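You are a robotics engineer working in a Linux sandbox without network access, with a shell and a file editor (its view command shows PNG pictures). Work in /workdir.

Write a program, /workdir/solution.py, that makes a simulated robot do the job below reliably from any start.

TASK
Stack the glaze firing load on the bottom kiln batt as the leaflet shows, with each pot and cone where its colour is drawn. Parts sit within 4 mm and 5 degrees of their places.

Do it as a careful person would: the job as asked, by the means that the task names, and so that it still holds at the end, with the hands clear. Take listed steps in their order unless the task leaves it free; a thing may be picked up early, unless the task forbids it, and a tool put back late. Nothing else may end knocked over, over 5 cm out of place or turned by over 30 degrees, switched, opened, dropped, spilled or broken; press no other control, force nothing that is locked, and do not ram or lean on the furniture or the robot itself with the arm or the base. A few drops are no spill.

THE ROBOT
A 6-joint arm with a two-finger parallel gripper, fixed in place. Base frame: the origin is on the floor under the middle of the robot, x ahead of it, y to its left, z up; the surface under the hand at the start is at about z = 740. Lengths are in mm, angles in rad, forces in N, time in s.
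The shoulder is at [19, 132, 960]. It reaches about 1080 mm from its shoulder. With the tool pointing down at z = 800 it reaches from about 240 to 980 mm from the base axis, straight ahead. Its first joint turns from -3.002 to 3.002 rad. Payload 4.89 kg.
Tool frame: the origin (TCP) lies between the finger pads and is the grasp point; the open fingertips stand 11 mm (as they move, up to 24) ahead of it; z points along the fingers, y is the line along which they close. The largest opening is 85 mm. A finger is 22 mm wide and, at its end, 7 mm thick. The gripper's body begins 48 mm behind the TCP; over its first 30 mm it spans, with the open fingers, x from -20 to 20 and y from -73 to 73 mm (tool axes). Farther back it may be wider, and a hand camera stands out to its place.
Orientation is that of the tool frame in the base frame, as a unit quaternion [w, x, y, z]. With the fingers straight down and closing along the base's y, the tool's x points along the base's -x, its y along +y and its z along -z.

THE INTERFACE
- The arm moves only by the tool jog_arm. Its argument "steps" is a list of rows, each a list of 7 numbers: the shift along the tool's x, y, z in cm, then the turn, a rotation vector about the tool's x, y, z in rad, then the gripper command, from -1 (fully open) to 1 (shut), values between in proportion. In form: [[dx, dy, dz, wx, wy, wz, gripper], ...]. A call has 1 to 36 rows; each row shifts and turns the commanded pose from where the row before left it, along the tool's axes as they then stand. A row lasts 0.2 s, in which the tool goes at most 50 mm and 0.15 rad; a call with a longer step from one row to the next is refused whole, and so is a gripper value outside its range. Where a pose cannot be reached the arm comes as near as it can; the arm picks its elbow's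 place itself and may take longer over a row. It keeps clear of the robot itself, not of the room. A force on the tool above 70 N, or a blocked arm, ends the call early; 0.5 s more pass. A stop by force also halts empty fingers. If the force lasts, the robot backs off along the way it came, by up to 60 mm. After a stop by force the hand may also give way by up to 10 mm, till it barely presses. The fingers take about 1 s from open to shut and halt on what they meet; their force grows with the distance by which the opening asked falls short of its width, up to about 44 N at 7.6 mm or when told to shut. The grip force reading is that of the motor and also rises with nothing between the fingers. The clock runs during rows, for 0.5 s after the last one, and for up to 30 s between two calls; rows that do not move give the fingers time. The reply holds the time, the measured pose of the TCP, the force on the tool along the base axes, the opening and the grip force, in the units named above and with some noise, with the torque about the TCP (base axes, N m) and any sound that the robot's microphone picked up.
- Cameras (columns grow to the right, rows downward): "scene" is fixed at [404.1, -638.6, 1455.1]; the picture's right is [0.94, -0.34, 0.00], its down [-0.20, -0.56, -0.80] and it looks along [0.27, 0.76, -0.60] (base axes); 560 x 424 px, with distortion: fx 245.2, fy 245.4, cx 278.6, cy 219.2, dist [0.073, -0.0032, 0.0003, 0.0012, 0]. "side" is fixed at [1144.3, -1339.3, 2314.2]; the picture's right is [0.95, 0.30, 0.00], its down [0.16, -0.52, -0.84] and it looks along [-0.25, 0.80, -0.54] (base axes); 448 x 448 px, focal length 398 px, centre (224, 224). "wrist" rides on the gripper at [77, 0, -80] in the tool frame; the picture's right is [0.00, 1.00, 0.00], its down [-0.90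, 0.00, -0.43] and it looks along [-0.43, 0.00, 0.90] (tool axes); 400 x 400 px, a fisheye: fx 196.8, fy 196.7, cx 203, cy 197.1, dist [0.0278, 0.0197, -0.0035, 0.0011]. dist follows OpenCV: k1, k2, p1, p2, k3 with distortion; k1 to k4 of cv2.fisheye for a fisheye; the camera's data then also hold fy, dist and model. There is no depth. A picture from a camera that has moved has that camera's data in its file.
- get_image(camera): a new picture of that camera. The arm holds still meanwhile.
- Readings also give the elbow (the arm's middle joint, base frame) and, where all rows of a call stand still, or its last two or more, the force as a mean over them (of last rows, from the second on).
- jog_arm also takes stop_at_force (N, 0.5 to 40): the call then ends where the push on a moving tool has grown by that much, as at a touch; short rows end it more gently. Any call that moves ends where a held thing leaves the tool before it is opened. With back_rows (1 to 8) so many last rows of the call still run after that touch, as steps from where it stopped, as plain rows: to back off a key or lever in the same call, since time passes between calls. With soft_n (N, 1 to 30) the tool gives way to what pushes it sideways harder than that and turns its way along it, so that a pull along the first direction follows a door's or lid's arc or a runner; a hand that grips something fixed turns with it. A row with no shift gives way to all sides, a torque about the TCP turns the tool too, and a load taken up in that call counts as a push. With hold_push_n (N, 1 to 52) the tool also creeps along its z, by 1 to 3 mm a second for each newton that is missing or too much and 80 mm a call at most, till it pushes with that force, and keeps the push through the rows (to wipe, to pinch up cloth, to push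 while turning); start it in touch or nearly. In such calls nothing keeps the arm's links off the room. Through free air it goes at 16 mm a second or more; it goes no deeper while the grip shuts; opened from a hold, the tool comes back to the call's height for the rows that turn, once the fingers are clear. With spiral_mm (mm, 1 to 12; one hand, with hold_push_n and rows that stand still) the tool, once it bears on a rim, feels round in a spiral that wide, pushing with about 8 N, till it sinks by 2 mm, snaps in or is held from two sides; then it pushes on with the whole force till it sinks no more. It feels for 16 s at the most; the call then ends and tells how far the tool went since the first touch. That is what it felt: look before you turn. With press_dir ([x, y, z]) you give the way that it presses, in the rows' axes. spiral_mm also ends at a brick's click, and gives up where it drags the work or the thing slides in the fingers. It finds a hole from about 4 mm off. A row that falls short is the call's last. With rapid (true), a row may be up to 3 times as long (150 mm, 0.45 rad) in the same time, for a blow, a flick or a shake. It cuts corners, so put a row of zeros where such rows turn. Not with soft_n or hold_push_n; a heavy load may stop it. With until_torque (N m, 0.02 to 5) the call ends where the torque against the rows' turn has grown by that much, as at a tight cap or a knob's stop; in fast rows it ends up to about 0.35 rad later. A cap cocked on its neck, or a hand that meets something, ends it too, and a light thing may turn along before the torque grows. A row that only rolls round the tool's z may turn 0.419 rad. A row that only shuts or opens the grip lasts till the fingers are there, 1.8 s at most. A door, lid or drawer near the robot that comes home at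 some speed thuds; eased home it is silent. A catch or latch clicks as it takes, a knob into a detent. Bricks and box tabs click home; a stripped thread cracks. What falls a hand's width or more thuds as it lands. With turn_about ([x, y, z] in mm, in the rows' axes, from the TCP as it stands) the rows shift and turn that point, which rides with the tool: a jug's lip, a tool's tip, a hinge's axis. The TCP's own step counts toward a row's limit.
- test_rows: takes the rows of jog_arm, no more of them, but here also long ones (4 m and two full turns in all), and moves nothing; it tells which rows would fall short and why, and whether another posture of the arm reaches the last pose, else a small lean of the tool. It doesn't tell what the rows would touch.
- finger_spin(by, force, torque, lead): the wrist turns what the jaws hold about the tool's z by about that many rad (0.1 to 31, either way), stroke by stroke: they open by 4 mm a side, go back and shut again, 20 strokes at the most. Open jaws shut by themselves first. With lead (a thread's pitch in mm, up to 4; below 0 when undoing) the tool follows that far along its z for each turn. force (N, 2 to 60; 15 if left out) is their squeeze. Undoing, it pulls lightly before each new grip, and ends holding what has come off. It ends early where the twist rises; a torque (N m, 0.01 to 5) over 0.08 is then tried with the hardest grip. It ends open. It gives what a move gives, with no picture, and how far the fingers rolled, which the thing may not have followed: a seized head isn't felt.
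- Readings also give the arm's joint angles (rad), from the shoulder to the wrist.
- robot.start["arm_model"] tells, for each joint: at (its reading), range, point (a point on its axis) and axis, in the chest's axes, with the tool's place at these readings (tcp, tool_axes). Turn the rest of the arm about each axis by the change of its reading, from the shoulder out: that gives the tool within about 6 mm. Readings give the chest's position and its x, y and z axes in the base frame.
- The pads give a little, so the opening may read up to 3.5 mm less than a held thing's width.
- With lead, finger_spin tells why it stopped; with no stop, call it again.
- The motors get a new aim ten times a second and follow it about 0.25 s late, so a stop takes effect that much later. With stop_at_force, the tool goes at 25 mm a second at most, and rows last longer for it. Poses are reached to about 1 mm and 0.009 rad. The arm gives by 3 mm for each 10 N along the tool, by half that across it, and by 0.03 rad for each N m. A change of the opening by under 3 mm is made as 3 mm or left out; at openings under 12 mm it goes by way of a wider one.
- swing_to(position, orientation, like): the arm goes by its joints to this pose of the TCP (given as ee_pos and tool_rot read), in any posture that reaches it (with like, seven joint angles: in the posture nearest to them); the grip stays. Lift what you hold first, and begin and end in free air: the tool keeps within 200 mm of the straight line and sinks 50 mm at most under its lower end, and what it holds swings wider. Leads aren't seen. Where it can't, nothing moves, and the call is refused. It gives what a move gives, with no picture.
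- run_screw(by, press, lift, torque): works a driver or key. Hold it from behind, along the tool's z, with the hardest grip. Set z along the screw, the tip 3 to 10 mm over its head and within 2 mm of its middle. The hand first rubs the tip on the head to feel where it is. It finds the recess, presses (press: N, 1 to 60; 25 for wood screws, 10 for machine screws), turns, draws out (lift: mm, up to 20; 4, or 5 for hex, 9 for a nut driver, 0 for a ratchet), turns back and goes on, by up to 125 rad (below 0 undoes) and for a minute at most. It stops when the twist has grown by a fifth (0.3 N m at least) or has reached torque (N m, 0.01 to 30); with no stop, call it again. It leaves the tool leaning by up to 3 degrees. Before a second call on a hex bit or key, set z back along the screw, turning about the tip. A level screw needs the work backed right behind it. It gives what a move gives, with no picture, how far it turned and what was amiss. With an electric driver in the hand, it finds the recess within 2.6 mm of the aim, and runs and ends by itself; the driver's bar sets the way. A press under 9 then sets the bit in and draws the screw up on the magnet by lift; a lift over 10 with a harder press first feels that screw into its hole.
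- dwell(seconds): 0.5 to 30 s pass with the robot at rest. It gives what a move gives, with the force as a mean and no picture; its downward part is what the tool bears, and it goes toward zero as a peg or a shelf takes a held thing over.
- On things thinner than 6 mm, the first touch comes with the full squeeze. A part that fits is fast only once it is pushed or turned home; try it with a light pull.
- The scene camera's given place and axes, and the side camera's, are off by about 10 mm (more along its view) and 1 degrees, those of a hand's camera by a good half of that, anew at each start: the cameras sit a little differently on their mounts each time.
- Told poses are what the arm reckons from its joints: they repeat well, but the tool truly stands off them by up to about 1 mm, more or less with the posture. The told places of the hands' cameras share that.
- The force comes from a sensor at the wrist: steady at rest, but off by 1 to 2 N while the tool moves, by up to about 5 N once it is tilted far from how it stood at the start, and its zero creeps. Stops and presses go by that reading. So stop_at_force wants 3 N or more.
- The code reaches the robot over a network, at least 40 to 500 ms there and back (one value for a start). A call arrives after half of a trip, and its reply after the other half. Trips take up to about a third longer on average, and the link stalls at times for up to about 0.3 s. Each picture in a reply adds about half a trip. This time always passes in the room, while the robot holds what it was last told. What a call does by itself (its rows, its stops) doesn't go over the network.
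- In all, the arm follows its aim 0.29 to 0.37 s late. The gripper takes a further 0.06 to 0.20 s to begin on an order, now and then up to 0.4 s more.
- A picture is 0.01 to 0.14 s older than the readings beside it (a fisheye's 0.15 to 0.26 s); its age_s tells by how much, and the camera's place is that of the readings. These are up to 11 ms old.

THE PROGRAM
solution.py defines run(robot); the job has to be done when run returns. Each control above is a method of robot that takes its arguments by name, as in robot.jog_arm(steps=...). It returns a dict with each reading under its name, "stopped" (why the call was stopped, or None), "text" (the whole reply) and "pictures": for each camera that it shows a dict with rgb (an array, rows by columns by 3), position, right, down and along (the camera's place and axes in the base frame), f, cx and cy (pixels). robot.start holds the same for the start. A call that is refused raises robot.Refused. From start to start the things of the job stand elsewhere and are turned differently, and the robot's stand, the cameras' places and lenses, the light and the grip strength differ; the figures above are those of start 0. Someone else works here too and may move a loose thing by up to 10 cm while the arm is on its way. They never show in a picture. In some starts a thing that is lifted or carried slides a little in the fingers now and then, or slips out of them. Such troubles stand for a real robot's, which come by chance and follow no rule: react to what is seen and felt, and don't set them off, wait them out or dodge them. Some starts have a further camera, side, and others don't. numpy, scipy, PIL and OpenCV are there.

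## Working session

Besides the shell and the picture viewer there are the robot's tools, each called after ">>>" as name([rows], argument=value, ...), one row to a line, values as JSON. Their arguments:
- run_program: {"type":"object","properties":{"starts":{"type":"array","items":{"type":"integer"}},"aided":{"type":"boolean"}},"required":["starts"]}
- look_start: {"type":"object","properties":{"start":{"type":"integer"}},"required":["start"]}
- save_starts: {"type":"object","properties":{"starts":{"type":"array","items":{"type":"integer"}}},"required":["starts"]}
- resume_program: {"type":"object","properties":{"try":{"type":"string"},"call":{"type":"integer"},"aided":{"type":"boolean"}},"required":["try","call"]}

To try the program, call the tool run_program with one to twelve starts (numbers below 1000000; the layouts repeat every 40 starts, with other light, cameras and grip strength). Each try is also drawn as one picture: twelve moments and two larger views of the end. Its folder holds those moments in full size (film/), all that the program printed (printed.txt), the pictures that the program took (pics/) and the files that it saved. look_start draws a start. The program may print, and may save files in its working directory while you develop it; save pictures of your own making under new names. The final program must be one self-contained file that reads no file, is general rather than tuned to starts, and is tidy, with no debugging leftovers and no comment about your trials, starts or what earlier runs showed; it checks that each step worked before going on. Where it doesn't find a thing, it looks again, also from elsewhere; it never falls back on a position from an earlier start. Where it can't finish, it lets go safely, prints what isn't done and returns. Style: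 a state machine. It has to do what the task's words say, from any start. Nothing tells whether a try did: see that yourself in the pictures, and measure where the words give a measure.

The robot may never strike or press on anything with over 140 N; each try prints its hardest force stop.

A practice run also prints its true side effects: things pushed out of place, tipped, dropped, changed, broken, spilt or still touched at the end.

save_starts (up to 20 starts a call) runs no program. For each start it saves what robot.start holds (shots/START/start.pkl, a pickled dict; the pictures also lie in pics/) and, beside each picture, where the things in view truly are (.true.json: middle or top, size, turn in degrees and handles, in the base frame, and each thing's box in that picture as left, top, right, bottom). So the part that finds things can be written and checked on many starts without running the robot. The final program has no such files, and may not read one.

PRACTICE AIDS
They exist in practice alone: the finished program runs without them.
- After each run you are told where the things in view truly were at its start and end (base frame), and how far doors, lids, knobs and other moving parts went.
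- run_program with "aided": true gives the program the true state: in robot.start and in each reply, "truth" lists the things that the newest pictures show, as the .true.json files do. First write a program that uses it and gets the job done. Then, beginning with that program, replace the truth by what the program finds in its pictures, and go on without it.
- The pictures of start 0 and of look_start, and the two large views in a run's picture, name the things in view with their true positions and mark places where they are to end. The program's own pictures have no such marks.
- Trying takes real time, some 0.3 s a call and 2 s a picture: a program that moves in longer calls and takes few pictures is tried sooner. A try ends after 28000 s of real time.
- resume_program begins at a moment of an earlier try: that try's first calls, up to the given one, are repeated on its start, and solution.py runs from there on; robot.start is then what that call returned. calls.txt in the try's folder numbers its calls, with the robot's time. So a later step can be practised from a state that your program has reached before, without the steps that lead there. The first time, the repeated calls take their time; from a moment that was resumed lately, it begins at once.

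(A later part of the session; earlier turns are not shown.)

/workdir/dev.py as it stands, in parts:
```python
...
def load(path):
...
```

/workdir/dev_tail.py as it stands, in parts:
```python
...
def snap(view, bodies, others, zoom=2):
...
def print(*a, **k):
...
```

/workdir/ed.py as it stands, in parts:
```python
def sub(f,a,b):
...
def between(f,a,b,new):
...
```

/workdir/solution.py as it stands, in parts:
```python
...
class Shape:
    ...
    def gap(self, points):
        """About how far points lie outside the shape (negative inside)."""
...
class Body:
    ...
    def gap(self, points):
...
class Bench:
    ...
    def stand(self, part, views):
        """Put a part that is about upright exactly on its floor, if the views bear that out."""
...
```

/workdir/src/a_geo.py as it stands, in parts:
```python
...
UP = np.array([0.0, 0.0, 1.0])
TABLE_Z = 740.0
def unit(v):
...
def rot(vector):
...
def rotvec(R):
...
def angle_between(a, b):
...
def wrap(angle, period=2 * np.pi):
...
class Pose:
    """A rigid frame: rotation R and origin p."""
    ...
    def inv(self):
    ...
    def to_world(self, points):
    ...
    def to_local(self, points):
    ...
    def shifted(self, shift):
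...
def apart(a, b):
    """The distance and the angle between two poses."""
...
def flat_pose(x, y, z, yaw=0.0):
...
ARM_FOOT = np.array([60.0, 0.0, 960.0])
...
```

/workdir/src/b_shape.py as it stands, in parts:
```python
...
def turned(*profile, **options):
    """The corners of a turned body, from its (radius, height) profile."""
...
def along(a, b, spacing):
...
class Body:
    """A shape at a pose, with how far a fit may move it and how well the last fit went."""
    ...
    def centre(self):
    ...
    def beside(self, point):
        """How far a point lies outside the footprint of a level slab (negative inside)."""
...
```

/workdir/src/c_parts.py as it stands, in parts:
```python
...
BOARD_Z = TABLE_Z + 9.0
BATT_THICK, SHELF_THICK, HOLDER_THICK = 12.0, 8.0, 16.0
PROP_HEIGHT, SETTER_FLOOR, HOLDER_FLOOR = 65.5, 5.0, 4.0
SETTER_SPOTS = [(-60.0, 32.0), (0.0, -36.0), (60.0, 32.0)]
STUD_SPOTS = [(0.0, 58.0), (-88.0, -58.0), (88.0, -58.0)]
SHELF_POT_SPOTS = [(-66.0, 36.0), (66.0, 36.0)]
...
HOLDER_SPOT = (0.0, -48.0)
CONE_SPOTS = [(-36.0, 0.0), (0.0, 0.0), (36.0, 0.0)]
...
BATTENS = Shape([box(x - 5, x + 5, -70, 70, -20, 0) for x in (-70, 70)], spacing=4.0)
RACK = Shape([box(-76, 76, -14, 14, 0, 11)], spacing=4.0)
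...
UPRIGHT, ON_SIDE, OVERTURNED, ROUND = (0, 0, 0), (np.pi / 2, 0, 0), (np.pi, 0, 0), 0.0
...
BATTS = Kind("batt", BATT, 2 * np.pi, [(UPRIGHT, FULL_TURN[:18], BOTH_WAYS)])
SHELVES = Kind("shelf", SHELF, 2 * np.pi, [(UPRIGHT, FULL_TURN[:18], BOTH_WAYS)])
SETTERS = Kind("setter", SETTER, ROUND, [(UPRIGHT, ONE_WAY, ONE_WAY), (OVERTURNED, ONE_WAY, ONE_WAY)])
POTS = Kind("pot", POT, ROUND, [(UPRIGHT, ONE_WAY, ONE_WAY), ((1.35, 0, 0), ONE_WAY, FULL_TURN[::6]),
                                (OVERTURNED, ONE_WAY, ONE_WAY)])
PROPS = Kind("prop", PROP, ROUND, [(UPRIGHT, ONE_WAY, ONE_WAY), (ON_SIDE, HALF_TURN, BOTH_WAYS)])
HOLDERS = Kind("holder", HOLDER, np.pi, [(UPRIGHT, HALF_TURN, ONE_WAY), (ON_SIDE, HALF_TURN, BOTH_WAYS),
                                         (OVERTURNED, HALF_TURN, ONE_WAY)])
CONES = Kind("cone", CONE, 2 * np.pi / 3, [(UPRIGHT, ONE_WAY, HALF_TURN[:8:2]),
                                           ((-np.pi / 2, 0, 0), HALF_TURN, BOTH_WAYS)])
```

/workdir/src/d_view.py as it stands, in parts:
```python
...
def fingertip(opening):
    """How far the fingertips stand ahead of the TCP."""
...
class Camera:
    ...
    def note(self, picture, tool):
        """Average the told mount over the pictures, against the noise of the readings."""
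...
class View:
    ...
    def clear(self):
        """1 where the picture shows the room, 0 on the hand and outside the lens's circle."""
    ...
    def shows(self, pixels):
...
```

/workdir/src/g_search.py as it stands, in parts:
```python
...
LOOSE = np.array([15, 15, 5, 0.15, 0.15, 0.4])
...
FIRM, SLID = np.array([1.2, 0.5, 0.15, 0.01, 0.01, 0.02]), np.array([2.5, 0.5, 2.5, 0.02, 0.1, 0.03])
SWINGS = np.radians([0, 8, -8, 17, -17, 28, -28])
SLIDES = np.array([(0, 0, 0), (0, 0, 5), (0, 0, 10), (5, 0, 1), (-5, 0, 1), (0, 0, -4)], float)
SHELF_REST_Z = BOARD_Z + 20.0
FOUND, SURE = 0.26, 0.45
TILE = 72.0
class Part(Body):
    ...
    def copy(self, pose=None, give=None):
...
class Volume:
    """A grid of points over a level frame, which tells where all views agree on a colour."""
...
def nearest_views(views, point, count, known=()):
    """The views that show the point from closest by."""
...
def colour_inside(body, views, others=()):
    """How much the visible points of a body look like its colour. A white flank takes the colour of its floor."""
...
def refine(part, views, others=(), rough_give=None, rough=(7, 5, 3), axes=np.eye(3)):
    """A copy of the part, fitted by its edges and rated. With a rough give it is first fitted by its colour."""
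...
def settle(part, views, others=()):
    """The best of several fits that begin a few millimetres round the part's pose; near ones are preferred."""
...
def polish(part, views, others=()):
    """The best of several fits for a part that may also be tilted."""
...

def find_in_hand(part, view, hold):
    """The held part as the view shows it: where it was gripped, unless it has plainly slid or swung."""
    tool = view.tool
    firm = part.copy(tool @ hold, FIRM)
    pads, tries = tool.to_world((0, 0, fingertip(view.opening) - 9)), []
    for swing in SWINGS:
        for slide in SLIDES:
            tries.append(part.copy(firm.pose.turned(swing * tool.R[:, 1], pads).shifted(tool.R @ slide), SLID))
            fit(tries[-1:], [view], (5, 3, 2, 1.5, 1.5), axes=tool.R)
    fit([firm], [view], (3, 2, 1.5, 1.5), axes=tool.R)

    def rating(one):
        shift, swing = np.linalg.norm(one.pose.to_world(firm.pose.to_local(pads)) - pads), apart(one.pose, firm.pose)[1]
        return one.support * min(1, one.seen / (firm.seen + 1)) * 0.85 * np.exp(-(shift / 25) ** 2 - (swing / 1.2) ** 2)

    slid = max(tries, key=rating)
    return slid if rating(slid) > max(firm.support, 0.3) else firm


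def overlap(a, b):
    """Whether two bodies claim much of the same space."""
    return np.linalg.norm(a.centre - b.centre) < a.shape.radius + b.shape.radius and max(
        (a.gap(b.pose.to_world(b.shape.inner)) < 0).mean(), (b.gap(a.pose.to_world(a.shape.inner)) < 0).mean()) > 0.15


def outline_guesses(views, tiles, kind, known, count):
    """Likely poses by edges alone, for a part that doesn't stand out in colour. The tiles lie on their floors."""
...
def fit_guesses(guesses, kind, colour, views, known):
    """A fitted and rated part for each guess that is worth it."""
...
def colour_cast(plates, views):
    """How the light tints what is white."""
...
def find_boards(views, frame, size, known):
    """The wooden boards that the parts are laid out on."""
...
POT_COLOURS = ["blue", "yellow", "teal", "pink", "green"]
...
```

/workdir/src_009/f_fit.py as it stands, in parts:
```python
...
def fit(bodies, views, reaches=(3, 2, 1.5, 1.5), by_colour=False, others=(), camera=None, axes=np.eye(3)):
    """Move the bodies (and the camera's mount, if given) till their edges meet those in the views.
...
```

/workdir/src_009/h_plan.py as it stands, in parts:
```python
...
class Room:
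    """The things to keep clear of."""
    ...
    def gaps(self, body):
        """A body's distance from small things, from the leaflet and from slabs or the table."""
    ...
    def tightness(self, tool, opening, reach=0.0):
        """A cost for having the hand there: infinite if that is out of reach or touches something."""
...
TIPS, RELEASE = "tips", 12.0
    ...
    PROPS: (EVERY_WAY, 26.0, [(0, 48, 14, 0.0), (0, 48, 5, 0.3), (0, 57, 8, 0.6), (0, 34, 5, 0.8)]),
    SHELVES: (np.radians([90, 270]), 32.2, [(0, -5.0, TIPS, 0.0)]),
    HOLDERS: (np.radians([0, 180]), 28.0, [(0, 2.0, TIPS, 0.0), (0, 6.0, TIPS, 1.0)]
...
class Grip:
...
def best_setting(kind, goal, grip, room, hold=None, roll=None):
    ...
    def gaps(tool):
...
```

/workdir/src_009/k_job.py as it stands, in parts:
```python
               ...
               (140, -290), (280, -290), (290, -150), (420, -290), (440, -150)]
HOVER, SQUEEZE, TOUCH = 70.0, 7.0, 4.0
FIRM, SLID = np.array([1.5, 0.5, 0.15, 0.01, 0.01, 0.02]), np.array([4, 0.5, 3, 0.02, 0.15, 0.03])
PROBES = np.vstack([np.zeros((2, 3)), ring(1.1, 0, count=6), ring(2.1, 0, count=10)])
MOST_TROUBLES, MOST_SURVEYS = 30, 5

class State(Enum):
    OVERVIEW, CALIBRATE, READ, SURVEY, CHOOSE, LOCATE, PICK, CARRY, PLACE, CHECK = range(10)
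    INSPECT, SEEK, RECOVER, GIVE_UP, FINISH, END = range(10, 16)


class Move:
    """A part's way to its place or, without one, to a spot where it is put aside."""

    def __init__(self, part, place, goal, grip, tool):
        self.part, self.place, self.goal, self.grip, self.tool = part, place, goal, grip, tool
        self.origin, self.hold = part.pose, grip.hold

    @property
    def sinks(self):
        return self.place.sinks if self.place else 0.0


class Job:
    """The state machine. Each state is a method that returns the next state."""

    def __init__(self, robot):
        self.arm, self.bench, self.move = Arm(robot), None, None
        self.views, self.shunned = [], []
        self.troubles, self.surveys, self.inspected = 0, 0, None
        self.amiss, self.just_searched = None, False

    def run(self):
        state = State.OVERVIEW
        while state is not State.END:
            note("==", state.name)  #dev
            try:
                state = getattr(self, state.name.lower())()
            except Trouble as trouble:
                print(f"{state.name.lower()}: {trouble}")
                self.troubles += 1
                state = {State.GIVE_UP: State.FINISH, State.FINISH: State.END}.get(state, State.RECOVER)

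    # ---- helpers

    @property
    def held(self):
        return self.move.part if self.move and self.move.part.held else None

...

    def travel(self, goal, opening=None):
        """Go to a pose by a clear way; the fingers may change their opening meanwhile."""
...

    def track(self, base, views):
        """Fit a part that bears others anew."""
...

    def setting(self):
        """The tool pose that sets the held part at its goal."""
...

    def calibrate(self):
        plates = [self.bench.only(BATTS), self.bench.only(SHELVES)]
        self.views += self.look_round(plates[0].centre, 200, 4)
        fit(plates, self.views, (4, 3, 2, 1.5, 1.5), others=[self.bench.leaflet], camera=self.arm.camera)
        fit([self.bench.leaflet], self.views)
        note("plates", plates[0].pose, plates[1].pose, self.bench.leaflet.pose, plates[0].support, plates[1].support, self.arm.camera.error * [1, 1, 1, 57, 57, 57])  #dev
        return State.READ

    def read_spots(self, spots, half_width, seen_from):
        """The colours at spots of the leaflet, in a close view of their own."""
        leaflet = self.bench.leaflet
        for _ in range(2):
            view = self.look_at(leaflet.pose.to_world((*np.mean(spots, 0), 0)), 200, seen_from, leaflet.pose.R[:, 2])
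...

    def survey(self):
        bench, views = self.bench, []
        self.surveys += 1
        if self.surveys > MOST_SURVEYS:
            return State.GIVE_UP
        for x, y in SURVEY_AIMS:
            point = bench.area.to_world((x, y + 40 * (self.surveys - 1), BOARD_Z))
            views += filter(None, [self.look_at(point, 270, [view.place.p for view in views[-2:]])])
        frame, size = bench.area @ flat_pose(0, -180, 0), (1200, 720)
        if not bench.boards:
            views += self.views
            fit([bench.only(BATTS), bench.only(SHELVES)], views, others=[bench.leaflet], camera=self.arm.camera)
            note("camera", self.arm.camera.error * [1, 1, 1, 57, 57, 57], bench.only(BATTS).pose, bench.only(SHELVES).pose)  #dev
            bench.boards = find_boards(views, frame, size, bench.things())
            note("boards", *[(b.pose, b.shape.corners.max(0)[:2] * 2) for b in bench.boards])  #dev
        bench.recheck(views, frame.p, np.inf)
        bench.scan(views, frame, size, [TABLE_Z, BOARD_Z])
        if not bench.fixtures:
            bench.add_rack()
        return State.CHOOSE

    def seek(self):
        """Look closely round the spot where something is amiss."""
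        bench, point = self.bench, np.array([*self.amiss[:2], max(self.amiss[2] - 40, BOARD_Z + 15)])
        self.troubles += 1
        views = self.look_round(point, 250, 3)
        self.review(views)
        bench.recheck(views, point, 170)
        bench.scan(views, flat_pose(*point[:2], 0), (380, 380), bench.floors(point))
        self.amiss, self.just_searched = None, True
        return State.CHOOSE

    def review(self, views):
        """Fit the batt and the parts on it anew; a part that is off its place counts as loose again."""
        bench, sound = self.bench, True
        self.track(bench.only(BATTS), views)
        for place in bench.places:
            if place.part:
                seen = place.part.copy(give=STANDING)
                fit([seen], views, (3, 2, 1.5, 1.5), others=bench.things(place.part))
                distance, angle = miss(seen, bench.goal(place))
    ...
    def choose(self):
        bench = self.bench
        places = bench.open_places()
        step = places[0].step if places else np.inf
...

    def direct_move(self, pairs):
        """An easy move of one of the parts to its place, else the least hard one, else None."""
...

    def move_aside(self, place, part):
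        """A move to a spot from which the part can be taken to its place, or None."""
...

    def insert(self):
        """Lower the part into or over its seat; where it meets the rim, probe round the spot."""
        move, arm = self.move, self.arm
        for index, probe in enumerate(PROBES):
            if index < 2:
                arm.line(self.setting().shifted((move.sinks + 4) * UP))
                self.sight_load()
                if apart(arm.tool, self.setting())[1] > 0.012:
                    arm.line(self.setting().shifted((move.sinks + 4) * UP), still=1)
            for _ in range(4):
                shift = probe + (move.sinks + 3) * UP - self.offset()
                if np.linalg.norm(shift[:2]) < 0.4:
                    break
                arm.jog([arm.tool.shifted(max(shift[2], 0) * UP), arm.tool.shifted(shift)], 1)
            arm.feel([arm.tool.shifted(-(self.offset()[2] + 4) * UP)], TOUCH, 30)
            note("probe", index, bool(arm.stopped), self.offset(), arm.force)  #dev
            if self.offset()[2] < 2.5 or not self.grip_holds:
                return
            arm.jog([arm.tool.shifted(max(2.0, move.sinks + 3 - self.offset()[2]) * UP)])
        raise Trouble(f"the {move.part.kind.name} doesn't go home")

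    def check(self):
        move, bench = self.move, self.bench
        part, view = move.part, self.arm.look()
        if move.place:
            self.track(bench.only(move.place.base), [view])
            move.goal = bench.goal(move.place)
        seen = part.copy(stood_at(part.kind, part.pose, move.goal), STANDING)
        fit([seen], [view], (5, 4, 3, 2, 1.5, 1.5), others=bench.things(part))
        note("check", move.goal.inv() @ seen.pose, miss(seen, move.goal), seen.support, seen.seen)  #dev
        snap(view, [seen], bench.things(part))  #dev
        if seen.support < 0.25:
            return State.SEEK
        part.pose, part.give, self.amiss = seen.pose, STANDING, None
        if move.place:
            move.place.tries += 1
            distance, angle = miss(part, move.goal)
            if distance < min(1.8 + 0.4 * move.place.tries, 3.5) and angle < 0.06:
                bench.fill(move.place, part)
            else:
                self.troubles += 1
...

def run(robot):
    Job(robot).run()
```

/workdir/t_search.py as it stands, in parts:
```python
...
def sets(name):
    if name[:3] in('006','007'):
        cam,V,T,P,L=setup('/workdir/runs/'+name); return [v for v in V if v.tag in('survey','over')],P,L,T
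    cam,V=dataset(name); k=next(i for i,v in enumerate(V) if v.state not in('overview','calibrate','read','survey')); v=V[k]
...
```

```bash
cd /workdir; export OMP_NUM_THREADS=1 OPENBLAS_NUM_THREADS=1; python - <<'E'
from ed import *
sub('g_search.py','''SLIDES = np.array([(0, 0, 0), (0, 0, 5), (0, 0, 10), (5, 0, 1), (-5, 0, 1), (0, 0, -4)], float)''','''SLIDES = [(0, -4), (0, 0), (0, 4), (0, 8), (0, 12), (0, 16), (0, 21), (5, 0), (-5, 0), (5, 7), (-5, 7)]''')
between('g_search.py','def find_in_hand','def overlap','''def find_in_hand(part, view, hold):
    """The held part as the view shows it: where it was gripped, unless it has plainly slid or swung."""
    tool = view.tool
    firm = part.copy(tool @ hold, FIRM)
    pads, across, tries = tool.to_world((0, 0, fingertip(view.opening) - 9)), tool.R[:, 1], []
    for swing in SWINGS:
        for ahead, down in SLIDES:
            slide = ahead * np.cross(across, UP) - down * UP
            tries.append(part.copy(firm.pose.turned(swing * across, pads).shifted(slide), SLID))
            fit(tries[-1:], [view], (5, 3, 2, 1.5, 1.5), axes=tool.R)
    fit([firm], [view], (3, 2, 1.5, 1.5), axes=tool.R)

    def rating(one):
        slide = (one.pose.to_world(firm.pose.to_local(pads)) - pads) / [14, 14, 60]
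        unlikely = slide @ slide + (apart(one.pose, firm.pose)[1] / 1.2) ** 2
        return (one.support * one.seen - 4) / max(one.seen, firm.seen, 1) * 0.92 * np.exp(-unlikely)

    slid = max(tries, key=rating)
    return slid if rating(slid) > max(firm.support, 0.3) else firm


''')
E
cat > src/j_bench.py <<'E'
from i_arm import *
# ---------------------------------------------------------------- what is known of the bench

KIT = ([(BATTS, "white", 1), (SHELVES, "white", 1)] + [(POTS, colour, 1) for colour in POT_COLOURS]
       + [(HOLDERS, "terracotta", 1), (SETTERS, "white", 3), (PROPS, "white", 3)]
       + [(CONES, colour, 1) for colour in ("red", "white", "grey")])
SHELF_STEP = 5
STANDING = np.array([8, 8, 0.02, 1e-4, 1e-4, 0.2])
STEADY = np.array([1.0, 1.0, 0.02, 1e-4, 1e-4, 0.006])
NEARLY = np.array([8, 8, 0.5, 0.02, 0.02, 0.2])
MOST_SHIFT, MOST_TURN = 3.3, np.radians(4.0)


class Place:
    """Where a part of the load belongs, on the base that bears it; it sinks so far into or over that."""

    def __init__(self, step, kind, colour, base, spot, height, sinks=0.0):
        self.step, self.kind, self.colour, self.base = step, kind, colour, base
        self.offset, self.sinks = flat_pose(*spot, height), sinks
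        self.part, self.seat, self.tries = None, None, 0

    def __str__(self):
        return f"step {self.step}: {self.colour} {self.kind.name} at {self.offset.p[:2].tolist()} on the {self.base.name}"

    def takes(self, part):
        return part.kind is self.kind and part.colour == self.colour

    def rests_on(self, other):
        return self.base is other.kind or (self.kind is POTS and other.kind is SETTERS and self.base is BATTS
                                           and np.allclose(self.offset.p[:2], other.offset.p[:2]))


def places_for(pots, cones):
    """The leaflet's steps, given the colours that it shows."""
    return ([Place(2, SETTERS, "white", BATTS, spot, BATT_THICK) for spot in SETTER_SPOTS]
            + [Place(3, POTS, colour, BATTS, spot, BATT_THICK + SETTER_FLOOR, 6) for colour, spot in zip(pots, SETTER_SPOTS)]
            + [Place(4, PROPS, "white", BATTS, spot, BATT_THICK, 9) for spot in STUD_SPOTS]
            + [Place(SHELF_STEP, SHELVES, "white", BATTS, (0, 0), BATT_THICK + PROP_HEIGHT, 7.5)]
            + [Place(6, POTS, colour, SHELVES, spot, SHELF_THICK) for colour, spot in zip(pots[3:], SHELF_POT_SPOTS)]
            + [Place(7, HOLDERS, "terracotta", SHELVES, HOLDER_SPOT, SHELF_THICK)]
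            + [Place(8, CONES, colour, HOLDERS, spot, HOLDER_FLOOR, 12) for colour, spot in zip(cones, CONE_SPOTS)])


def stood_at(kind, pose, goal):
    """The pose at the goal that a part of this kind gets to with the least turning."""
    upright = Pose(rot(unit(np.cross(pose.R[:, 2], goal.R[:, 2])) * angle_between(pose.R[:, 2], goal.R[:, 2])) @ pose.R)
    turn = (goal.inv() @ upright).yaw
    return goal @ flat_pose(0, 0, 0, turn if kind.period == ROUND else turn - wrap(turn, kind.period))


def sits_at(part, goal, most_shift=MOST_SHIFT):
    shift, turn = apart(part.pose, stood_at(part.kind, part.pose, goal))
    return shift < most_shift and turn < MOST_TURN


def standing_give(part):
    return STANDING if part.give is STANDING else NEARLY


class Bench:
    """The things found so far, and the places of the load."""

    def __init__(self, plates, leaflet):
        self.parts, self.leaflet, self.boards, self.fixtures, self.places = list(plates), leaflet, [], [], []
        self.area = flat_pose(*leaflet.pose.p[:2], 0, leaflet.pose.yaw)

    # ---- what is where

    def only(self, kind):
        return next(part for part in self.parts if part.kind is kind)

    def plates(self):
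        return [part for part in self.parts if part.kind in (BATTS, SHELVES)]

    def things(self, but=None):
        """What may stand in the way of a look."""
        return [body for body in [self.leaflet, *self.parts] if body is not but]

    def obstacles(self, but=None):
        return self.things(but) + self.boards + self.fixtures

    def place_of(self, part):
        return next((place for place in self.places if place.part is part), None)

    def loose(self):
        return [part for part in self.parts if part.kind is not BATTS and not part.held and not self.place_of(part)]

    def open_places(self):
        """The empty places of the first step that isn't done."""
        empty = [place for place in self.places if not place.part]
        return [place for place in empty if place.step == empty[0].step]

    def lacking(self):
        counts = [(kind, colour, count - sum(part.kind is kind and part.colour == colour for part in self.parts))
                  for kind, colour, count in KIT]
        return [entry for entry in counts if entry[2] > 0]

    def goal(self, place):
        """Where a place lies; the shelf goes by where the props really stand."""
        props = [other.seat.p - other.offset.p for other in self.places if other.kind is PROPS and other.part]
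        shift = np.mean(props, axis=0) * [1, 1, 0] if props and place.kind is SHELVES else 0.0
        return self.only(place.base).pose @ place.offset.shifted(shift)

    def floors(self, point, margin):
        """The heights that a loose part within a margin of a point may stand at."""
        plates = [plate for plate in self.plates() if plate.beside(point) < margin]
        covered = any(slab.beside(point) < -margin for slab in plates + self.boards)
        boarded = len(self.boards) < 2 or any(board.beside(point) < margin for board in self.boards)
        return [TABLE_Z] * (not covered) + [BOARD_Z] * boarded + [plate.top for plate in plates]

    def blockers(self, part, goal):
        """The loose parts that lie on a part or take up the room at its goal."""
        others = [(other, other.pose.to_world(other.shape.skin)) for other in self.loose() if other is not part]
        column = [Body(part.shape, goal.shifted(rise * UP)) for rise in (30, 0, -25, -50)]
        return [other for other, skin in others
                if (other.bottom > part.bottom + 2 and part.gap(skin).min() < 1.5)
                or any(body.gap(skin).min() < 2 for body in column)]

    # ---- keeping the record

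    def fill(self, place, part):
        goal = self.goal(place)
        part.pose = part.pose @ flat_pose(0, 0, 0, goal.yaw - stood_at(part.kind, part.pose, goal).yaw)
        place.part, place.seat = part, self.only(place.base).pose.inv() @ part.pose

    def vacate(self, place):
        """The place's part, and all that it bears, count as loose again."""
        place.part = None
        for other in self.places:
            if other.part and other.rests_on(place):
                self.vacate(other)

    def shift(self, part, pose):
        """Note a part's new pose; what it bears goes along."""
        part.pose = pose
        for place in self.places:
            if place.part and place.base is part.kind:
                self.shift(place.part, pose @ place.seat)

    def forget(self, part):
        """The part's whereabouts are no longer known."""
        for place in self.places:
            if place.part is part or (place.part and place.base is part.kind):
                self.vacate(place)
        self.parts.remove(part)

    def add_fixtures(self):
        """The battens lie under the shelf, and the rack shows by the row of cones that it holds."""
        for plate in self.plates():
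            if abs(plate.pose.p[2] - SHELF_REST_Z) < 4:
                self.fixtures.append(Body(BATTENS, plate.pose))
        feet = np.array([part.pose.p for part in self.loose() if part.kind is CONES and part.pose.tilt < 0.2])
        if len(feet) == 3:
            _, spreads, directions = np.linalg.svd(feet[:, :2] - feet[:, :2].mean(0))
            if spreads[1] < 5:
                self.fixtures.append(Body(RACK, flat_pose(*feet.mean(0)[:2], BOARD_Z, np.arctan2(*directions[0, ::-1]))))

    # ---- bringing the record up to date with new views

    def track(self, base, views):
        """Fit a part that bears others anew. Returns whether it is still about where it was."""
        seen = settle(base.copy(give=STANDING if base.kind is HOLDERS else STEADY), views, self.things(base))
        note("track", base.kind.name, base.pose.inv() @ seen.pose, seen.support, seen.seen)  #dev
        if seen.seen > 40 and seen.support > 0.33:
            self.shift(base, seen.pose)
        return seen.seen <= 40 or seen.support > 0.33

    def review(self, views):
        """Fit the batt and the parts on it anew; a part that is off its place counts as loose again."""
        sound, shelved = True, any(place.part for place in self.places if place.kind is SHELVES)
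        if not self.track(self.only(BATTS), views):
            self.forget(self.only(BATTS))
            return False
        for place in self.places:
            if place.part and not (shelved and place.step < SHELF_STEP):
                part, goal = place.part, self.goal(place)
                seen = settle(part.copy(give=STANDING), views, self.things(part))
                note("review", place, goal.inv() @ seen.pose, seen.support, seen.seen)  #dev
                if seen.seen > 60 and seen.support > 0.28 and sits_at(seen, goal):
                    self.shift(part, seen.pose)
                    self.fill(place, part)
                elif seen.seen > 60:
                    self.vacate(place)
                    sound = False
        return sound

    def recheck(self, views, point, radius):
        """Fit the loose parts round a point anew. Those that don't show plainly are forgotten and returned."""
        doubtful = []
        for part in self.loose():
            near = nearest_views(views, part.centre, 4, self.things())
            if near and np.linalg.norm((part.centre - point)[:2]) < radius:
                seen = polish(part.copy(give=LOOSE), near, self.things(part))
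                note("recheck", part.colour, part.kind.name, seen.pose, seen.score, seen.seen)  #dev
                if seen.seen > 50:
                    self.forget(part)
                    seen.views = near
                    if seen.score > SURE and self.best_of([seen], 1):
                        self.add(seen)
                    else:
                        doubtful.append(seen)
        return doubtful

    def add(self, part):
        """Note a part that was found; if it is about upright it is put exactly on its floor, should that fit."""
        options = [part]
        for floor in self.floors(part.centre, 15) + self.seats(part):
            if part.pose.tilt < 0.25 and abs(floor - part.pose.p[2]) < 7:
                level = stood_at(part.kind, part.pose, flat_pose(*part.pose.p[:2], floor, part.pose.yaw))
                options.append(refine(part.copy(level, STANDING), part.views, self.things()))
        self.parts.append(max(options, key=lambda one: one.score * (0.85 if one is part else 1)))
        note("found", part.colour, part.kind.name, self.parts[-1].pose, self.parts[-1].score, self.parts[-1].give is STANDING)  #dev

    def seats(self, part):
        """The heights of the places for this sort of part that lie close to it."""
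        bases = {other.kind for other in self.parts}
        goals = [self.goal(place).p for place in self.places if place.kind is part.kind and place.base in bases]
        return [goal[2] for goal in goals if np.linalg.norm((goal - part.pose.p)[:2]) < 5]

    def best_of(self, candidates, count):
        """The surest candidates that rest on something and have their space to themselves."""
        chosen = []
        for part in sorted(candidates, key=lambda one: -one.rank):
            if part.score > FOUND and part.bottom > TABLE_Z - 6 and not any(
                    overlap(part, other) for other in self.things() + chosen):
                if part.bottom < BOARD_Z + 6 or min(Room(self.obstacles()).gaps(part)) < 6:
                    chosen.append(part)
        return chosen[:count]

    def search(self, volume, kind, colour, count, doubtful):
        """Up to count parts of a kind and colour: by their colour and, for small white ones, by their outline."""
        known, floors = self.things(), self.floors(volume.frame.p, volume.xs[-1]) + [SHELF_REST_Z] * (kind is SHELVES)
        candidates = fit_guesses(volume.guesses(kind, colour, known, floors, count + 2), kind, colour, volume.views, known)
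        candidates += [part for part in doubtful if part.kind is kind and part.colour == colour]
        sure = sum(part.score > SURE for part in self.best_of(candidates, count))
        if sure < count and colour == "white" and kind not in (BATTS, SHELVES):
            tiles = [Pose(tile.R, [*tile.p[:2], floor])
                     for tile in volume.tiles(colour, [body for body in known if body not in self.plates()])
                     for floor in self.floors(tile.p, TILE / 2)]
            guesses = outline_guesses(volume.views, tiles, kind, known, count + 4)
            candidates += fit_guesses(guesses, kind, colour, volume.views, known)
            note("outline", kind.name, len(tiles), *[(round(s, 2), p[0]) for s, p in guesses[:4]])  #dev
        note("candidates", colour, kind.name, *[(p.pose, p.support, p.match) for p in candidates if p.score > 0.18])  #dev
        return self.best_of(candidates, count)

    def scan(self, views, frame, size):
        """Check the loose parts on a stretch of the bench, and search it for those that are lacking."""
        doubtful = self.recheck(views, frame.p, max(size) / 2)
        heights = np.arange(TABLE_Z + 5.5, max(self.floors(frame.p, max(size) / 2)) + 63, 9)
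        volume = Volume(views, frame, size, 4, heights)
        for kind, colour, count in self.lacking():
            cones, found = [part for part in self.loose() if part.kind is CONES], []
            if kind is CONES and cones and max(size) > 600:
                around = Volume(views, flat_pose(*cones[0].centre[:2], 0), (280, 280), 4, heights)
                found = self.search(around, kind, colour, count, doubtful)
            for part in found or self.search(volume, kind, colour, count, doubtful):
                self.add(part)

    # ---- room to put a part aside

    def free_spots(self, part):
        """Level spots on the boards or beside them with room for a part and the hand, the best first."""
        room, spots = Room(self.things(part) + self.fixtures), []
        for point in self.area.to_world([(x, y, 0) for x in range(-480, 481, 20) for y in range(-380, -59, 20)]):
            edge = min((board.beside(point) for board in self.boards), default=np.inf)
            point[2] = BOARD_Z if edge < 0 else TABLE_Z
            clearance, reach = room.tree.query(point + 15 * UP)[0], np.linalg.norm((point - ARM_FOOT)[:2])
            under_plate = any(plate.beside(point) < 0 for plate in self.plates())
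            if part.shape.radius < min(abs(edge), clearance - 12) and edge < 100 and 550 < reach < 880 and not under_plate:
                spots.append((abs(reach - 720) / 5 - min(clearance, 110.0) + 30 * (edge > 0), point))
        chosen = []
        for _, point in sorted(spots, key=lambda spot: spot[0]):
            if all(np.linalg.norm(point - other) > 70 for other in chosen):
                chosen.append(point)
        return chosen[:3]

    def resting_poses(self, part):
        """Ways to put a part aside: upright, or else on its side with its top towards the robot."""
        upright, lying = [], []
        for point in self.free_spots(part):
            out = np.arctan2(*(point - ARM_FOOT)[1::-1])
            upright.append(flat_pose(*point, out))
            if part.kind in (POTS, PROPS, CONES, HOLDERS) and part.pose.tilt > 0.7:
                rest = part.kind.rests[1]
                for turn in (0.0, 0.9, -0.9):
                    lying.append(rest.pose(out + np.pi + turn - np.arctan2(rest.R[1, 2], rest.R[0, 2])).shifted(point))
        return upright + lying
E
python - <<'E'
import sys; sys.path.insert(0,'/workdir')
from ed import *
sub('k_job.py','''FIRM, SLID = np.array([1.5, 0.5, 0.15, 0.01, 0.01, 0.02]), np.array([4, 0.5, 3, 0.02, 0.15, 0.03])
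''','')
sub('k_job.py','HOVER, SQUEEZE, TOUCH = 70.0, 7.0, 4.0','HOVER, SQUEEZE, TOUCH, PUSH = 70.0, 7.0, 4.0, 10.0')
sub('k_job.py','MOST_TROUBLES, MOST_SURVEYS = 30, 5','MOST_TROUBLES, MOST_SURVEYS = 30, 7')
sub('k_job.py','INSPECT, SEEK, RECOVER, GIVE_UP, FINISH, END = range(10, 16)','INSPECT, SEEK, RECOVER, PUT_BACK, FINISH, END = range(10, 16)')
between('k_job.py','class Move:','    # ---- helpers','''class Move:
    """A part's way to its place or, without one, to a spot where it is put aside."""

    def __init__(self, part, place, goal, grip, tool):
        self.part, self.place, self.goal, self.grip, self.tool = part, place, goal, grip, tool
        self.hold, self.slides = grip.hold, 0

    @property
    def sinks(self):
        return self.place.sinks if self.place else 0.0


class Job:
    """The state machine. Each state is a method that returns the next state."""

    def __init__(self, robot):
        self.arm, self.bench, self.move = Arm(robot), None, None
        self.views, self.shunned = [], []
        self.troubles, self.surveys, self.inspected = 0, 0, None
        self.amiss, self.just_searched = None, False

    def run(self):
        state = State.OVERVIEW
        while state is not State.END:
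            note("==", state.name)  #dev
            try:
                state = getattr(self, state.name.lower())()
            except Trouble as trouble:
                print(f"{state.name.lower()}: {trouble}")
                self.troubles += 1
                if state is State.FINISH:
                    state = State.END
                else:
                    state = State.RECOVER if self.troubles < MOST_TROUBLES + 4 else State.FINISH

''')
between('k_job.py','    def track(self','    def setting(','''    def sight_base(self, view):
        """Bring the goal up to date with where its base stands."""
        move, bench = self.move, self.bench
        if move.place:
            if not bench.track(bench.only(move.place.base), [view]):
                self.amiss = move.goal.p
                raise Trouble(f"the {move.place.base.name} isn't where it was")
            move.goal = bench.goal(move.place)

    def sight_load(self):
        """Look where the held part sits in the fingers. Returns whether it has kept its place there."""
        move, view = self.move, self.arm.look()
        self.check_grip()
        part, expected = move.part, view.tool @ move.hold
        seen = find_in_hand(part, view, move.hold)
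        note("in hand", seen.give is FIRM, view.tool.to_local(seen.centre) - move.hold.to_world(part.shape.middle), (view.tool.R.T @ rotvec(seen.pose.R @ expected.R.T))[1] * 57.3, seen.support, seen.seen, self.arm.width)  #dev
        part.pose, move.hold = seen.pose, view.tool.inv() @ seen.pose
        self.sight_base(view)
        snap(view, [part] + ([self.bench.only(move.place.base)] if move.place else []), self.bench.things())  #dev
        shift, swing = apart(expected, seen.pose)
        return shift < 5 and swing < 0.08

''')
sub('k_job.py','''    def travel(self''','''    def check_grip(self):
        if not self.grip_holds:
            raise Trouble(f"the {self.move.part.kind.name} has left the fingers")

    def travel(self''')
between('k_job.py','    def calibrate(self','    def read_spots','''    def calibrate(self):
        plates, camera = self.bench.plates(), self.arm.camera
        self.views += self.look_round(plates[0].centre, 200, 4)
        fit(plates, self.views, (4, 3, 2, 1.5, 1.5), others=[self.bench.leaflet], camera=camera)
        fit([self.bench.leaflet], self.views)
        camera.cast = colour_cast(plates, self.views)
        for view in self.views:
            view.forget()
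        note("plates", plates[0].pose, plates[1].pose, self.bench.leaflet.pose, plates[0].support, plates[1].support, self.arm.camera.error * [1, 1, 1, 57, 57, 57], camera.cast)  #dev
        return State.READ

''')
between('k_job.py','    def survey(self','    def direct_move','''    def survey(self):
        """Look over the whole bench; each time from a little elsewhere."""
        bench, views, first = self.bench, [], self.surveys == 0
        aside = (0, 130, -40, 60)[self.surveys % 4]
        self.surveys += 1
        for x, y in SURVEY_AIMS:
            point = bench.area.to_world((x + np.sign(x) * max(aside, 0), y + aside, BOARD_Z))
            views += filter(None, [self.look_at(point, 270, [view.place.p for view in views[-2:]])])
        frame, size = bench.area @ flat_pose(0, -180, 0), (1200, 720)
        if first:
            views += self.views
            fit(bench.plates(), views, others=[bench.leaflet], camera=self.arm.camera)
            note("camera", self.arm.camera.error * [1, 1, 1, 57, 57, 57], *[p.pose for p in bench.plates()])  #dev
            bench.boards = find_boards(views, frame, size, bench.things())
            note("boards", *[(b.pose, b.support) for b in bench.boards])  #dev
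        else:
            frame, size = bench.area @ flat_pose(0, -50, 0), (1400, 1000)
        bench.scan(views, frame, size)
        if first:
            bench.add_fixtures()
        return State.CHOOSE

    def seek(self):
        """Look closely round the spot where something is amiss; over the whole bench if that doesn't clear it up."""
        bench, lacked = self.bench, len(self.bench.lacking())
        point = np.array([*self.amiss[:2], max(bench.floors(self.amiss, 0)) + 15])
        self.troubles += 1
        views = self.look_round(point, 250, 3)
        if any(plate.kind is BATTS and plate.beside(point) < 70 for plate in bench.plates()):
            bench.review(views)
        bench.scan(views, flat_pose(*point[:2], 0), (380, 380))
        self.amiss, self.just_searched = None, True
        return State.SURVEY if bench.lacking() and self.surveys < 4 else State.CHOOSE

    # ---- moving one part

    def choose(self):
        bench = self.bench
        if self.troubles > MOST_TROUBLES:
            return State.FINISH
        places = bench.open_places()
        step = places[0].step if places else np.inf
        pairs = [(place, part) for place in places for part in bench.loose() if place.takes(part)]
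        if (places and not pairs) or not any(plate.kind is BATTS for plate in bench.plates()):
            return State.SURVEY if self.surveys < MOST_SURVEYS else State.FINISH
        for place, part in pairs:
            if part.give is STANDING and sits_at(part, bench.goal(place), 2.0):
                bench.fill(place, part)
                return State.CHOOSE
        if step in (SHELF_STEP, np.inf) and self.inspected != step:
            self.inspected = step
            return State.INSPECT
        if not places:
            return State.FINISH
        pairs.sort(key=lambda pair: self.urgency(*pair))
        blockers = [bench.blockers(part, bench.goal(place)) for place, part in pairs]
        self.move = (self.direct_move([pair for pair, others in zip(pairs, blockers) if not others])
                     or (self.move_aside(blockers[0][0]) if blockers[0] else self.move_aside(*pairs[0][::-1])))
        if not self.move:
            self.amiss = pairs[0][1].centre
            raise Trouble(f"there is no grip for {pairs[0][0]}")
        return State.LOCATE

    def urgency(self, place, part):
        """Parts that lie on the batt come first, then upright ones, and of those the nearest."""
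        on_batt = self.bench.only(BATTS).beside(part.centre) < 0
        return not on_batt, part.pose.tilt > 0.7, np.linalg.norm(part.pose.p - self.bench.goal(place).p)

''')
between('k_job.py','    def move_aside(','    def insert(','''    def move_aside(self, part, place=None):
        """A move that gets a part out of the way, or to a spot from which it can go to its place. Else None."""
        best, others = (np.inf, None), self.bench.obstacles(part)
        for pose in self.bench.resting_poses(part):
            cost, grip, tool = plan_move(part, pose, others, self.shunned)
            if cost < best[0]:
                cost += min(plan_move(part.copy(pose), self.bench.goal(place), others)[0], 20.0) if place else 0.0
                note("plan aside", pose, cost, (grip.sort, grip.skew))  #dev
                if cost < best[0]:
                    best = cost, Move(part, None, pose, grip, tool)
            if best[0] < 7:
                break
        return best[1]

    def locate(self):
        """From above the part, see that it and its neighbours are still there, and aim exactly."""
        move, bench = self.move, self.bench
        part, hover = move.part, move.tool.shifted(HOVER * UP)
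        self.amiss = part.centre
        self.travel(hover, 85 if Room(bench.obstacles()).tightness(hover, 85) < 2 else move.grip.opening)
        view = self.arm.look()
        seen = settle(part.copy(give=standing_give(part)), [view], bench.things(part))
        found = seen.support > 0.35 and np.linalg.norm(seen.centre - part.centre) < 5
        shares = [colour_inside(other, [view], bench.things(other)) for other in bench.loose()
                  if np.linalg.norm(other.centre - part.centre) < 170]
        moved = any(len(share) > 25 and np.mean(share) < 0.15 for share in shares)
        note("locate", seen.centre - part.centre, seen.support, seen.match, seen.seen, [np.mean(s) for s in shares if len(s) > 25])  #dev
        snap(view, [seen], bench.things(part))  #dev
        if (moved or not found) and not (self.just_searched and seen.support > 0.2):
            return State.SEEK
        if found:
            pose = stood_at(part.kind, part.pose, seen.pose)
            move.tool, part.pose = pose @ part.pose.inv() @ move.tool, pose
        self.just_searched = False
        return State.PICK

    def pick(self):
        move, arm = self.move, self.arm
        part, arm.opening = move.part, move.grip.opening
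        self.shunned.append(move.grip)
        arm.line(move.tool.shifted((HOVER - 10) * UP), still=1)
        if arm.feel([move.tool.shifted((HOVER - 20) * UP), move.tool], 6.0) and arm.tool.p[2] > move.tool.p[2] + 2:
            raise Trouble(f"the fingers met something on the way to the {part.kind.name}")
        arm.set_opening(move.grip.width - SQUEEZE)
        note("gripped", move.tool.inv() @ arm.tool, arm.force, arm.width, arm.grip_force)  #dev
        if abs(arm.width - move.grip.width + 1) > 3.5:
            raise Trouble(f"the fingers shut to {arm.width:.0f} mm on the {part.kind.name}")
        move.hold = move.grip.hold.shifted(arm.tool.to_local(move.tool.p) * [1, 0, 1])
        if arm.feel([arm.tool.shifted(20 * UP)], 20.0) and self.grip_holds:
            arm.feel([move.tool], TOUCH)
            raise Trouble(f"the {part.kind.name} is caught")
        part.held, self.amiss = True, None
        self.shunned.pop()
        self.check_grip()
        arm.line(arm.tool.shifted((HOVER - 20) * UP), still=0)
        return State.CARRY

    def carry(self):
        move = self.move
        _, tool = best_setting(move.part.kind, move.goal, move.grip, Room(self.bench.obstacles(move.part)),
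                               move.hold, self.arm.joints[5])
        if tool is None:
            raise Trouble(f"the {move.part.kind.name} can't be set down in this grip")
        self.check_grip()
        self.travel(tool.shifted((move.sinks + 32) * UP))
        self.check_grip()
        return State.PLACE

    def place(self):
        move, arm = self.move, self.arm
        if not self.sight_load() and move.slides < 3:
            move.slides += 1
            return State.CARRY
        if move.sinks > 7:
            self.insert()
        else:
            tool = self.setting()
            arm.line(tool.shifted((move.sinks + 18) * UP), still=0)
            arm.feel([tool.shifted((move.sinks + 6) * UP), tool.shifted(-6 * UP)], TOUCH, 10)
            note("touch", bool(arm.stopped), self.offset(), arm.force)  #dev
            self.check_grip()
            if self.offset()[2] > 2.5 and move.slides < 2:
                move.slides += 1
                arm.line(arm.tool.shifted(12 * UP))
                return State.PLACE
            if self.offset()[2] > 10:
                raise Trouble(f"the {move.part.kind.name} met something on its way down")
        pose = arm.tool @ move.hold
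        arm.set_opening(move.grip.width + RELEASE)
        move.part.held, move.part.pose = False, pose.shifted((move.goal.p[2] - pose.p[2]) * UP)
        self.amiss = move.part.centre
        arm.line(arm.tool.shifted(HOVER * UP))
        return State.CHECK

''')
between('k_job.py','    def insert(','def run(robot)','''    def insert(self):
        """Lower the part into or over its seat; where it meets the rim, look again and probe round the spot."""
        move, arm = self.move, self.arm
        for index, probe in enumerate(PROBES):
            if index < 2 or index % 6 == 2:
                arm.line(self.setting().shifted((move.sinks + 6) * UP))
                self.sight_load()
                if apart(arm.tool, self.setting())[1] > 0.012:
                    arm.line(self.setting().shifted((move.sinks + 6) * UP), still=1)
            for _ in range(3):
                shift = probe + (move.sinks + 3) * UP - self.offset()
                if np.linalg.norm(shift[:2]) < 0.45:
                    break
                arm.jog([arm.tool.shifted(max(shift[2], 0) * UP), arm.tool.shifted(shift)], 1)
            arm.feel([arm.tool.shifted(-(self.offset()[2] + 5) * UP)], TOUCH if move.part.kind is CONES else PUSH, 30)
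            note("probe", index, bool(arm.stopped), self.offset(), arm.force)  #dev
            self.check_grip()
            if self.offset()[2] < 2.5:
                return
            arm.jog([arm.tool.shifted(max(2.0, move.sinks + 3 - self.offset()[2]) * UP)])
        raise Trouble(f"the {move.part.kind.name} doesn't go home")

    def check(self):
        """See that the part that was let go stands where it should."""
        move, bench = self.move, self.bench
        part, view = move.part, self.arm.look()
        self.sight_base(view)
        seen = settle(part.copy(stood_at(part.kind, part.pose, move.goal), STANDING), [view], bench.things(part))
        note("check", move.goal.inv() @ seen.pose, seen.support, seen.seen)  #dev
        snap(view, [seen], bench.things(part))  #dev
        if seen.support < 0.35:
            return State.SEEK
        part.pose, part.give, self.amiss = seen.pose, STANDING if seen.pose.tilt < 0.1 else LOOSE, None
        if move.place:
            move.place.tries += 1
            if sits_at(part, move.goal, min(2.0 + 0.4 * move.place.tries, MOST_SHIFT)):
                bench.fill(move.place, part)
                return State.CHOOSE
        self.troubles += 1
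        return State.CHOOSE

    def inspect(self):
        """Look the load over, before the shelf hides its lower level and at the end."""
        self.amiss = self.bench.only(BATTS).centre + (20 if self.inspected == SHELF_STEP else 95) * UP
        if not self.bench.review(self.look_round(self.amiss, 220, 3)):
            self.inspected = None
            return State.SEEK
        self.amiss = None
        return State.CHOOSE

    # ---- when things go wrong, and the end

    def recover(self):
        """Get the hand free and clear, then look at what is amiss."""
        arm, move, held = self.arm, self.move, self.held
        if not (self.bench and self.bench.places):
            return State.FINISH if self.troubles > 3 else State.READ if self.bench else State.OVERVIEW
        if held and self.grip_holds:
            arm.line(arm.tool.shifted(20 * UP), still=0)
            if move.place:
                self.shunned.append(move.grip)
                held.pose, self.inspected = arm.tool @ move.hold, None
                room = Room(self.bench.obstacles(held))
                for goal in self.bench.resting_poses(held):
                    if best_setting(held.kind, goal, move.grip, room, move.hold)[1] is not None:
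                        move.place, move.goal = None, goal
                        return State.CARRY
            return State.PUT_BACK
        if held:
            self.amiss = arm.tool.p
            self.bench.forget(held)
        self.move = None
        if move:
            arm.set_opening(max(arm.opening, move.grip.opening))
            arm.line(arm.tool.shifted(np.clip(move.tool.p[2] + HOVER - arm.tool.p[2], 25, HOVER) * UP), still=0)
        return State.CHOOSE if self.amiss is None else State.SEEK

    def put_back(self):
        """Set the held part down where it came from."""
        arm, move = self.arm, self.move
        self.travel(move.tool.shifted(40 * UP))
        arm.feel([move.tool.shifted(-3 * UP)], TOUCH, 15)
        move.part.pose = arm.tool @ move.hold
        arm.set_opening(move.grip.opening)
        move.part.held, self.amiss = False, move.part.centre
        arm.line(arm.tool.shifted(HOVER * UP), still=0)
        return State.SEEK

    def finish(self):
        """Say what isn't done, let go of what may still be held, and take the hand clear."""
        arm, places = self.arm, self.bench.places if self.bench else []
        for place in places:
            if not place.part:
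                print("Not done:", place)
        if not places:
            print("Not done: nothing was stacked.")
        if self.held:
            arm.feel([Pose(arm.tool.R, [*arm.tool.p[:2], TABLE_Z])], TOUCH)
            arm.set_opening(self.move.grip.opening)
        arm.line(raised(arm.tool, OVERVIEW_HEIGHT - 80) or arm.tool, 1.0)
        if places and all(place.part for place in places):
            print("The load is stacked.")
        return State.END


''')
sub('k_job.py','''        bench, lacked = self.bench, len(self.bench.lacking())
''','''        bench = self.bench
''')
sub('h_plan.py','SHELVES: (np.radians([90, 270]), 32.2, [(0, -5.0, TIPS, 0.0)]),','SHELVES: (np.radians([90, 270]), 31.5, [(0, -5.0, TIPS, 0.0), (0, 1.5, TIPS, 1.0)]),')
E
python build.py; python t_hand.py 009_start0 | grep -E "cone|SLID" > v/a.txt & python t_hand.py 009_start6 009_start2 | grep -E "cone|SLID"; wait; cat v/a.txt; python t_search.py 009_start5 009_start3 > v/a.txt & python t_search.py 007_start85 007_start84; wait; cat v/a.txt
```

```text
2166 lines
6 171 pot SLID [-4.0, 1.1, -0.5] 0 0.75 87 | 0.1/-0.1/0 0.1/-0.1/0 0.1/-0.0/0 0.4s
2 262 cone firm [-1.6, 0.1, -0.0] 0 0.67 31 | 0.3/0.1/5 0.9/0.9/4 1.0/1.1/3 0.3s
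2 277 cone firm [-0.7, 0.6, -0.0] 1 0.74 33 | 1.3/0.8/7 2.3/2.5/1 1.6/1.1/6 0.3s
2 292 cone firm [-1.5, -0.5, 0.0] 0 0.73 30 | 1.1/0.5/7 1.1/0.7/5 1.6/1.0/3 0.3s
0 259 cone firm [-0.7, -0.1, -0.0] 0 0.52 28 | 2.4/-4.0/4 1.8/-3.1/3 10.6/4.0/5 0.3s
0 275 cone firm [-0.6, 0.1, -0.0] 0 0.52 29 | 1.2/1.8/2 4.6/2.2/4 0.2/0.7/3 0.3s
0 290 cone firm [-0.8, 0.6, -0.0] 0 0.49 24 | 1.8/-4.4/4 2.4/-5.8/5 2.3/-5.6/5 0.3s
0 308 cone firm [-2.1, 0.2, -0.0] 1 0.55 26 | 0.9/-1.9/3 0.7/-1.4/3 1.3/-2.8/3 0.3s
0 323 cone firm [-0.9, 0.6, -0.0] 1 0.69 24 | 0.8/-1.5/4 1.3/-2.5/5 2.8/0.9/0 0.2s
007_start85 19 bw:0!4mm0deg sw:-MISS pb:57 py:61 pt:52 pp:53 pg:52 ht:71 sw:66,55,47 pw:60,51,60 cr:54 cw:52 cg:44
007_start84 16 bw:0!4mm0deg sw:-MISS pb:62 py:60 pt:54 pp:57 pg:55 ht:75 sw:69,60,61 pw:63,59,53 cr:49 cw:58!4mm0deg cg:41
009_start5 19 bw:0!4mm0deg sw:-MISS pb:57 py:57 pt:50 pp:51 pg:58 ht:61 sw:59,59,50 pw:58,53,66 cr:53 cw:59 cg:53
009_start3 28 bw:0!4mm0deg sw:-MISS pb:48 py:55 pt:54 pp:49 pg:53 ht:68 sw:49,40,38 pw:55,51,52 cr:53 cw:50 cg:54
```

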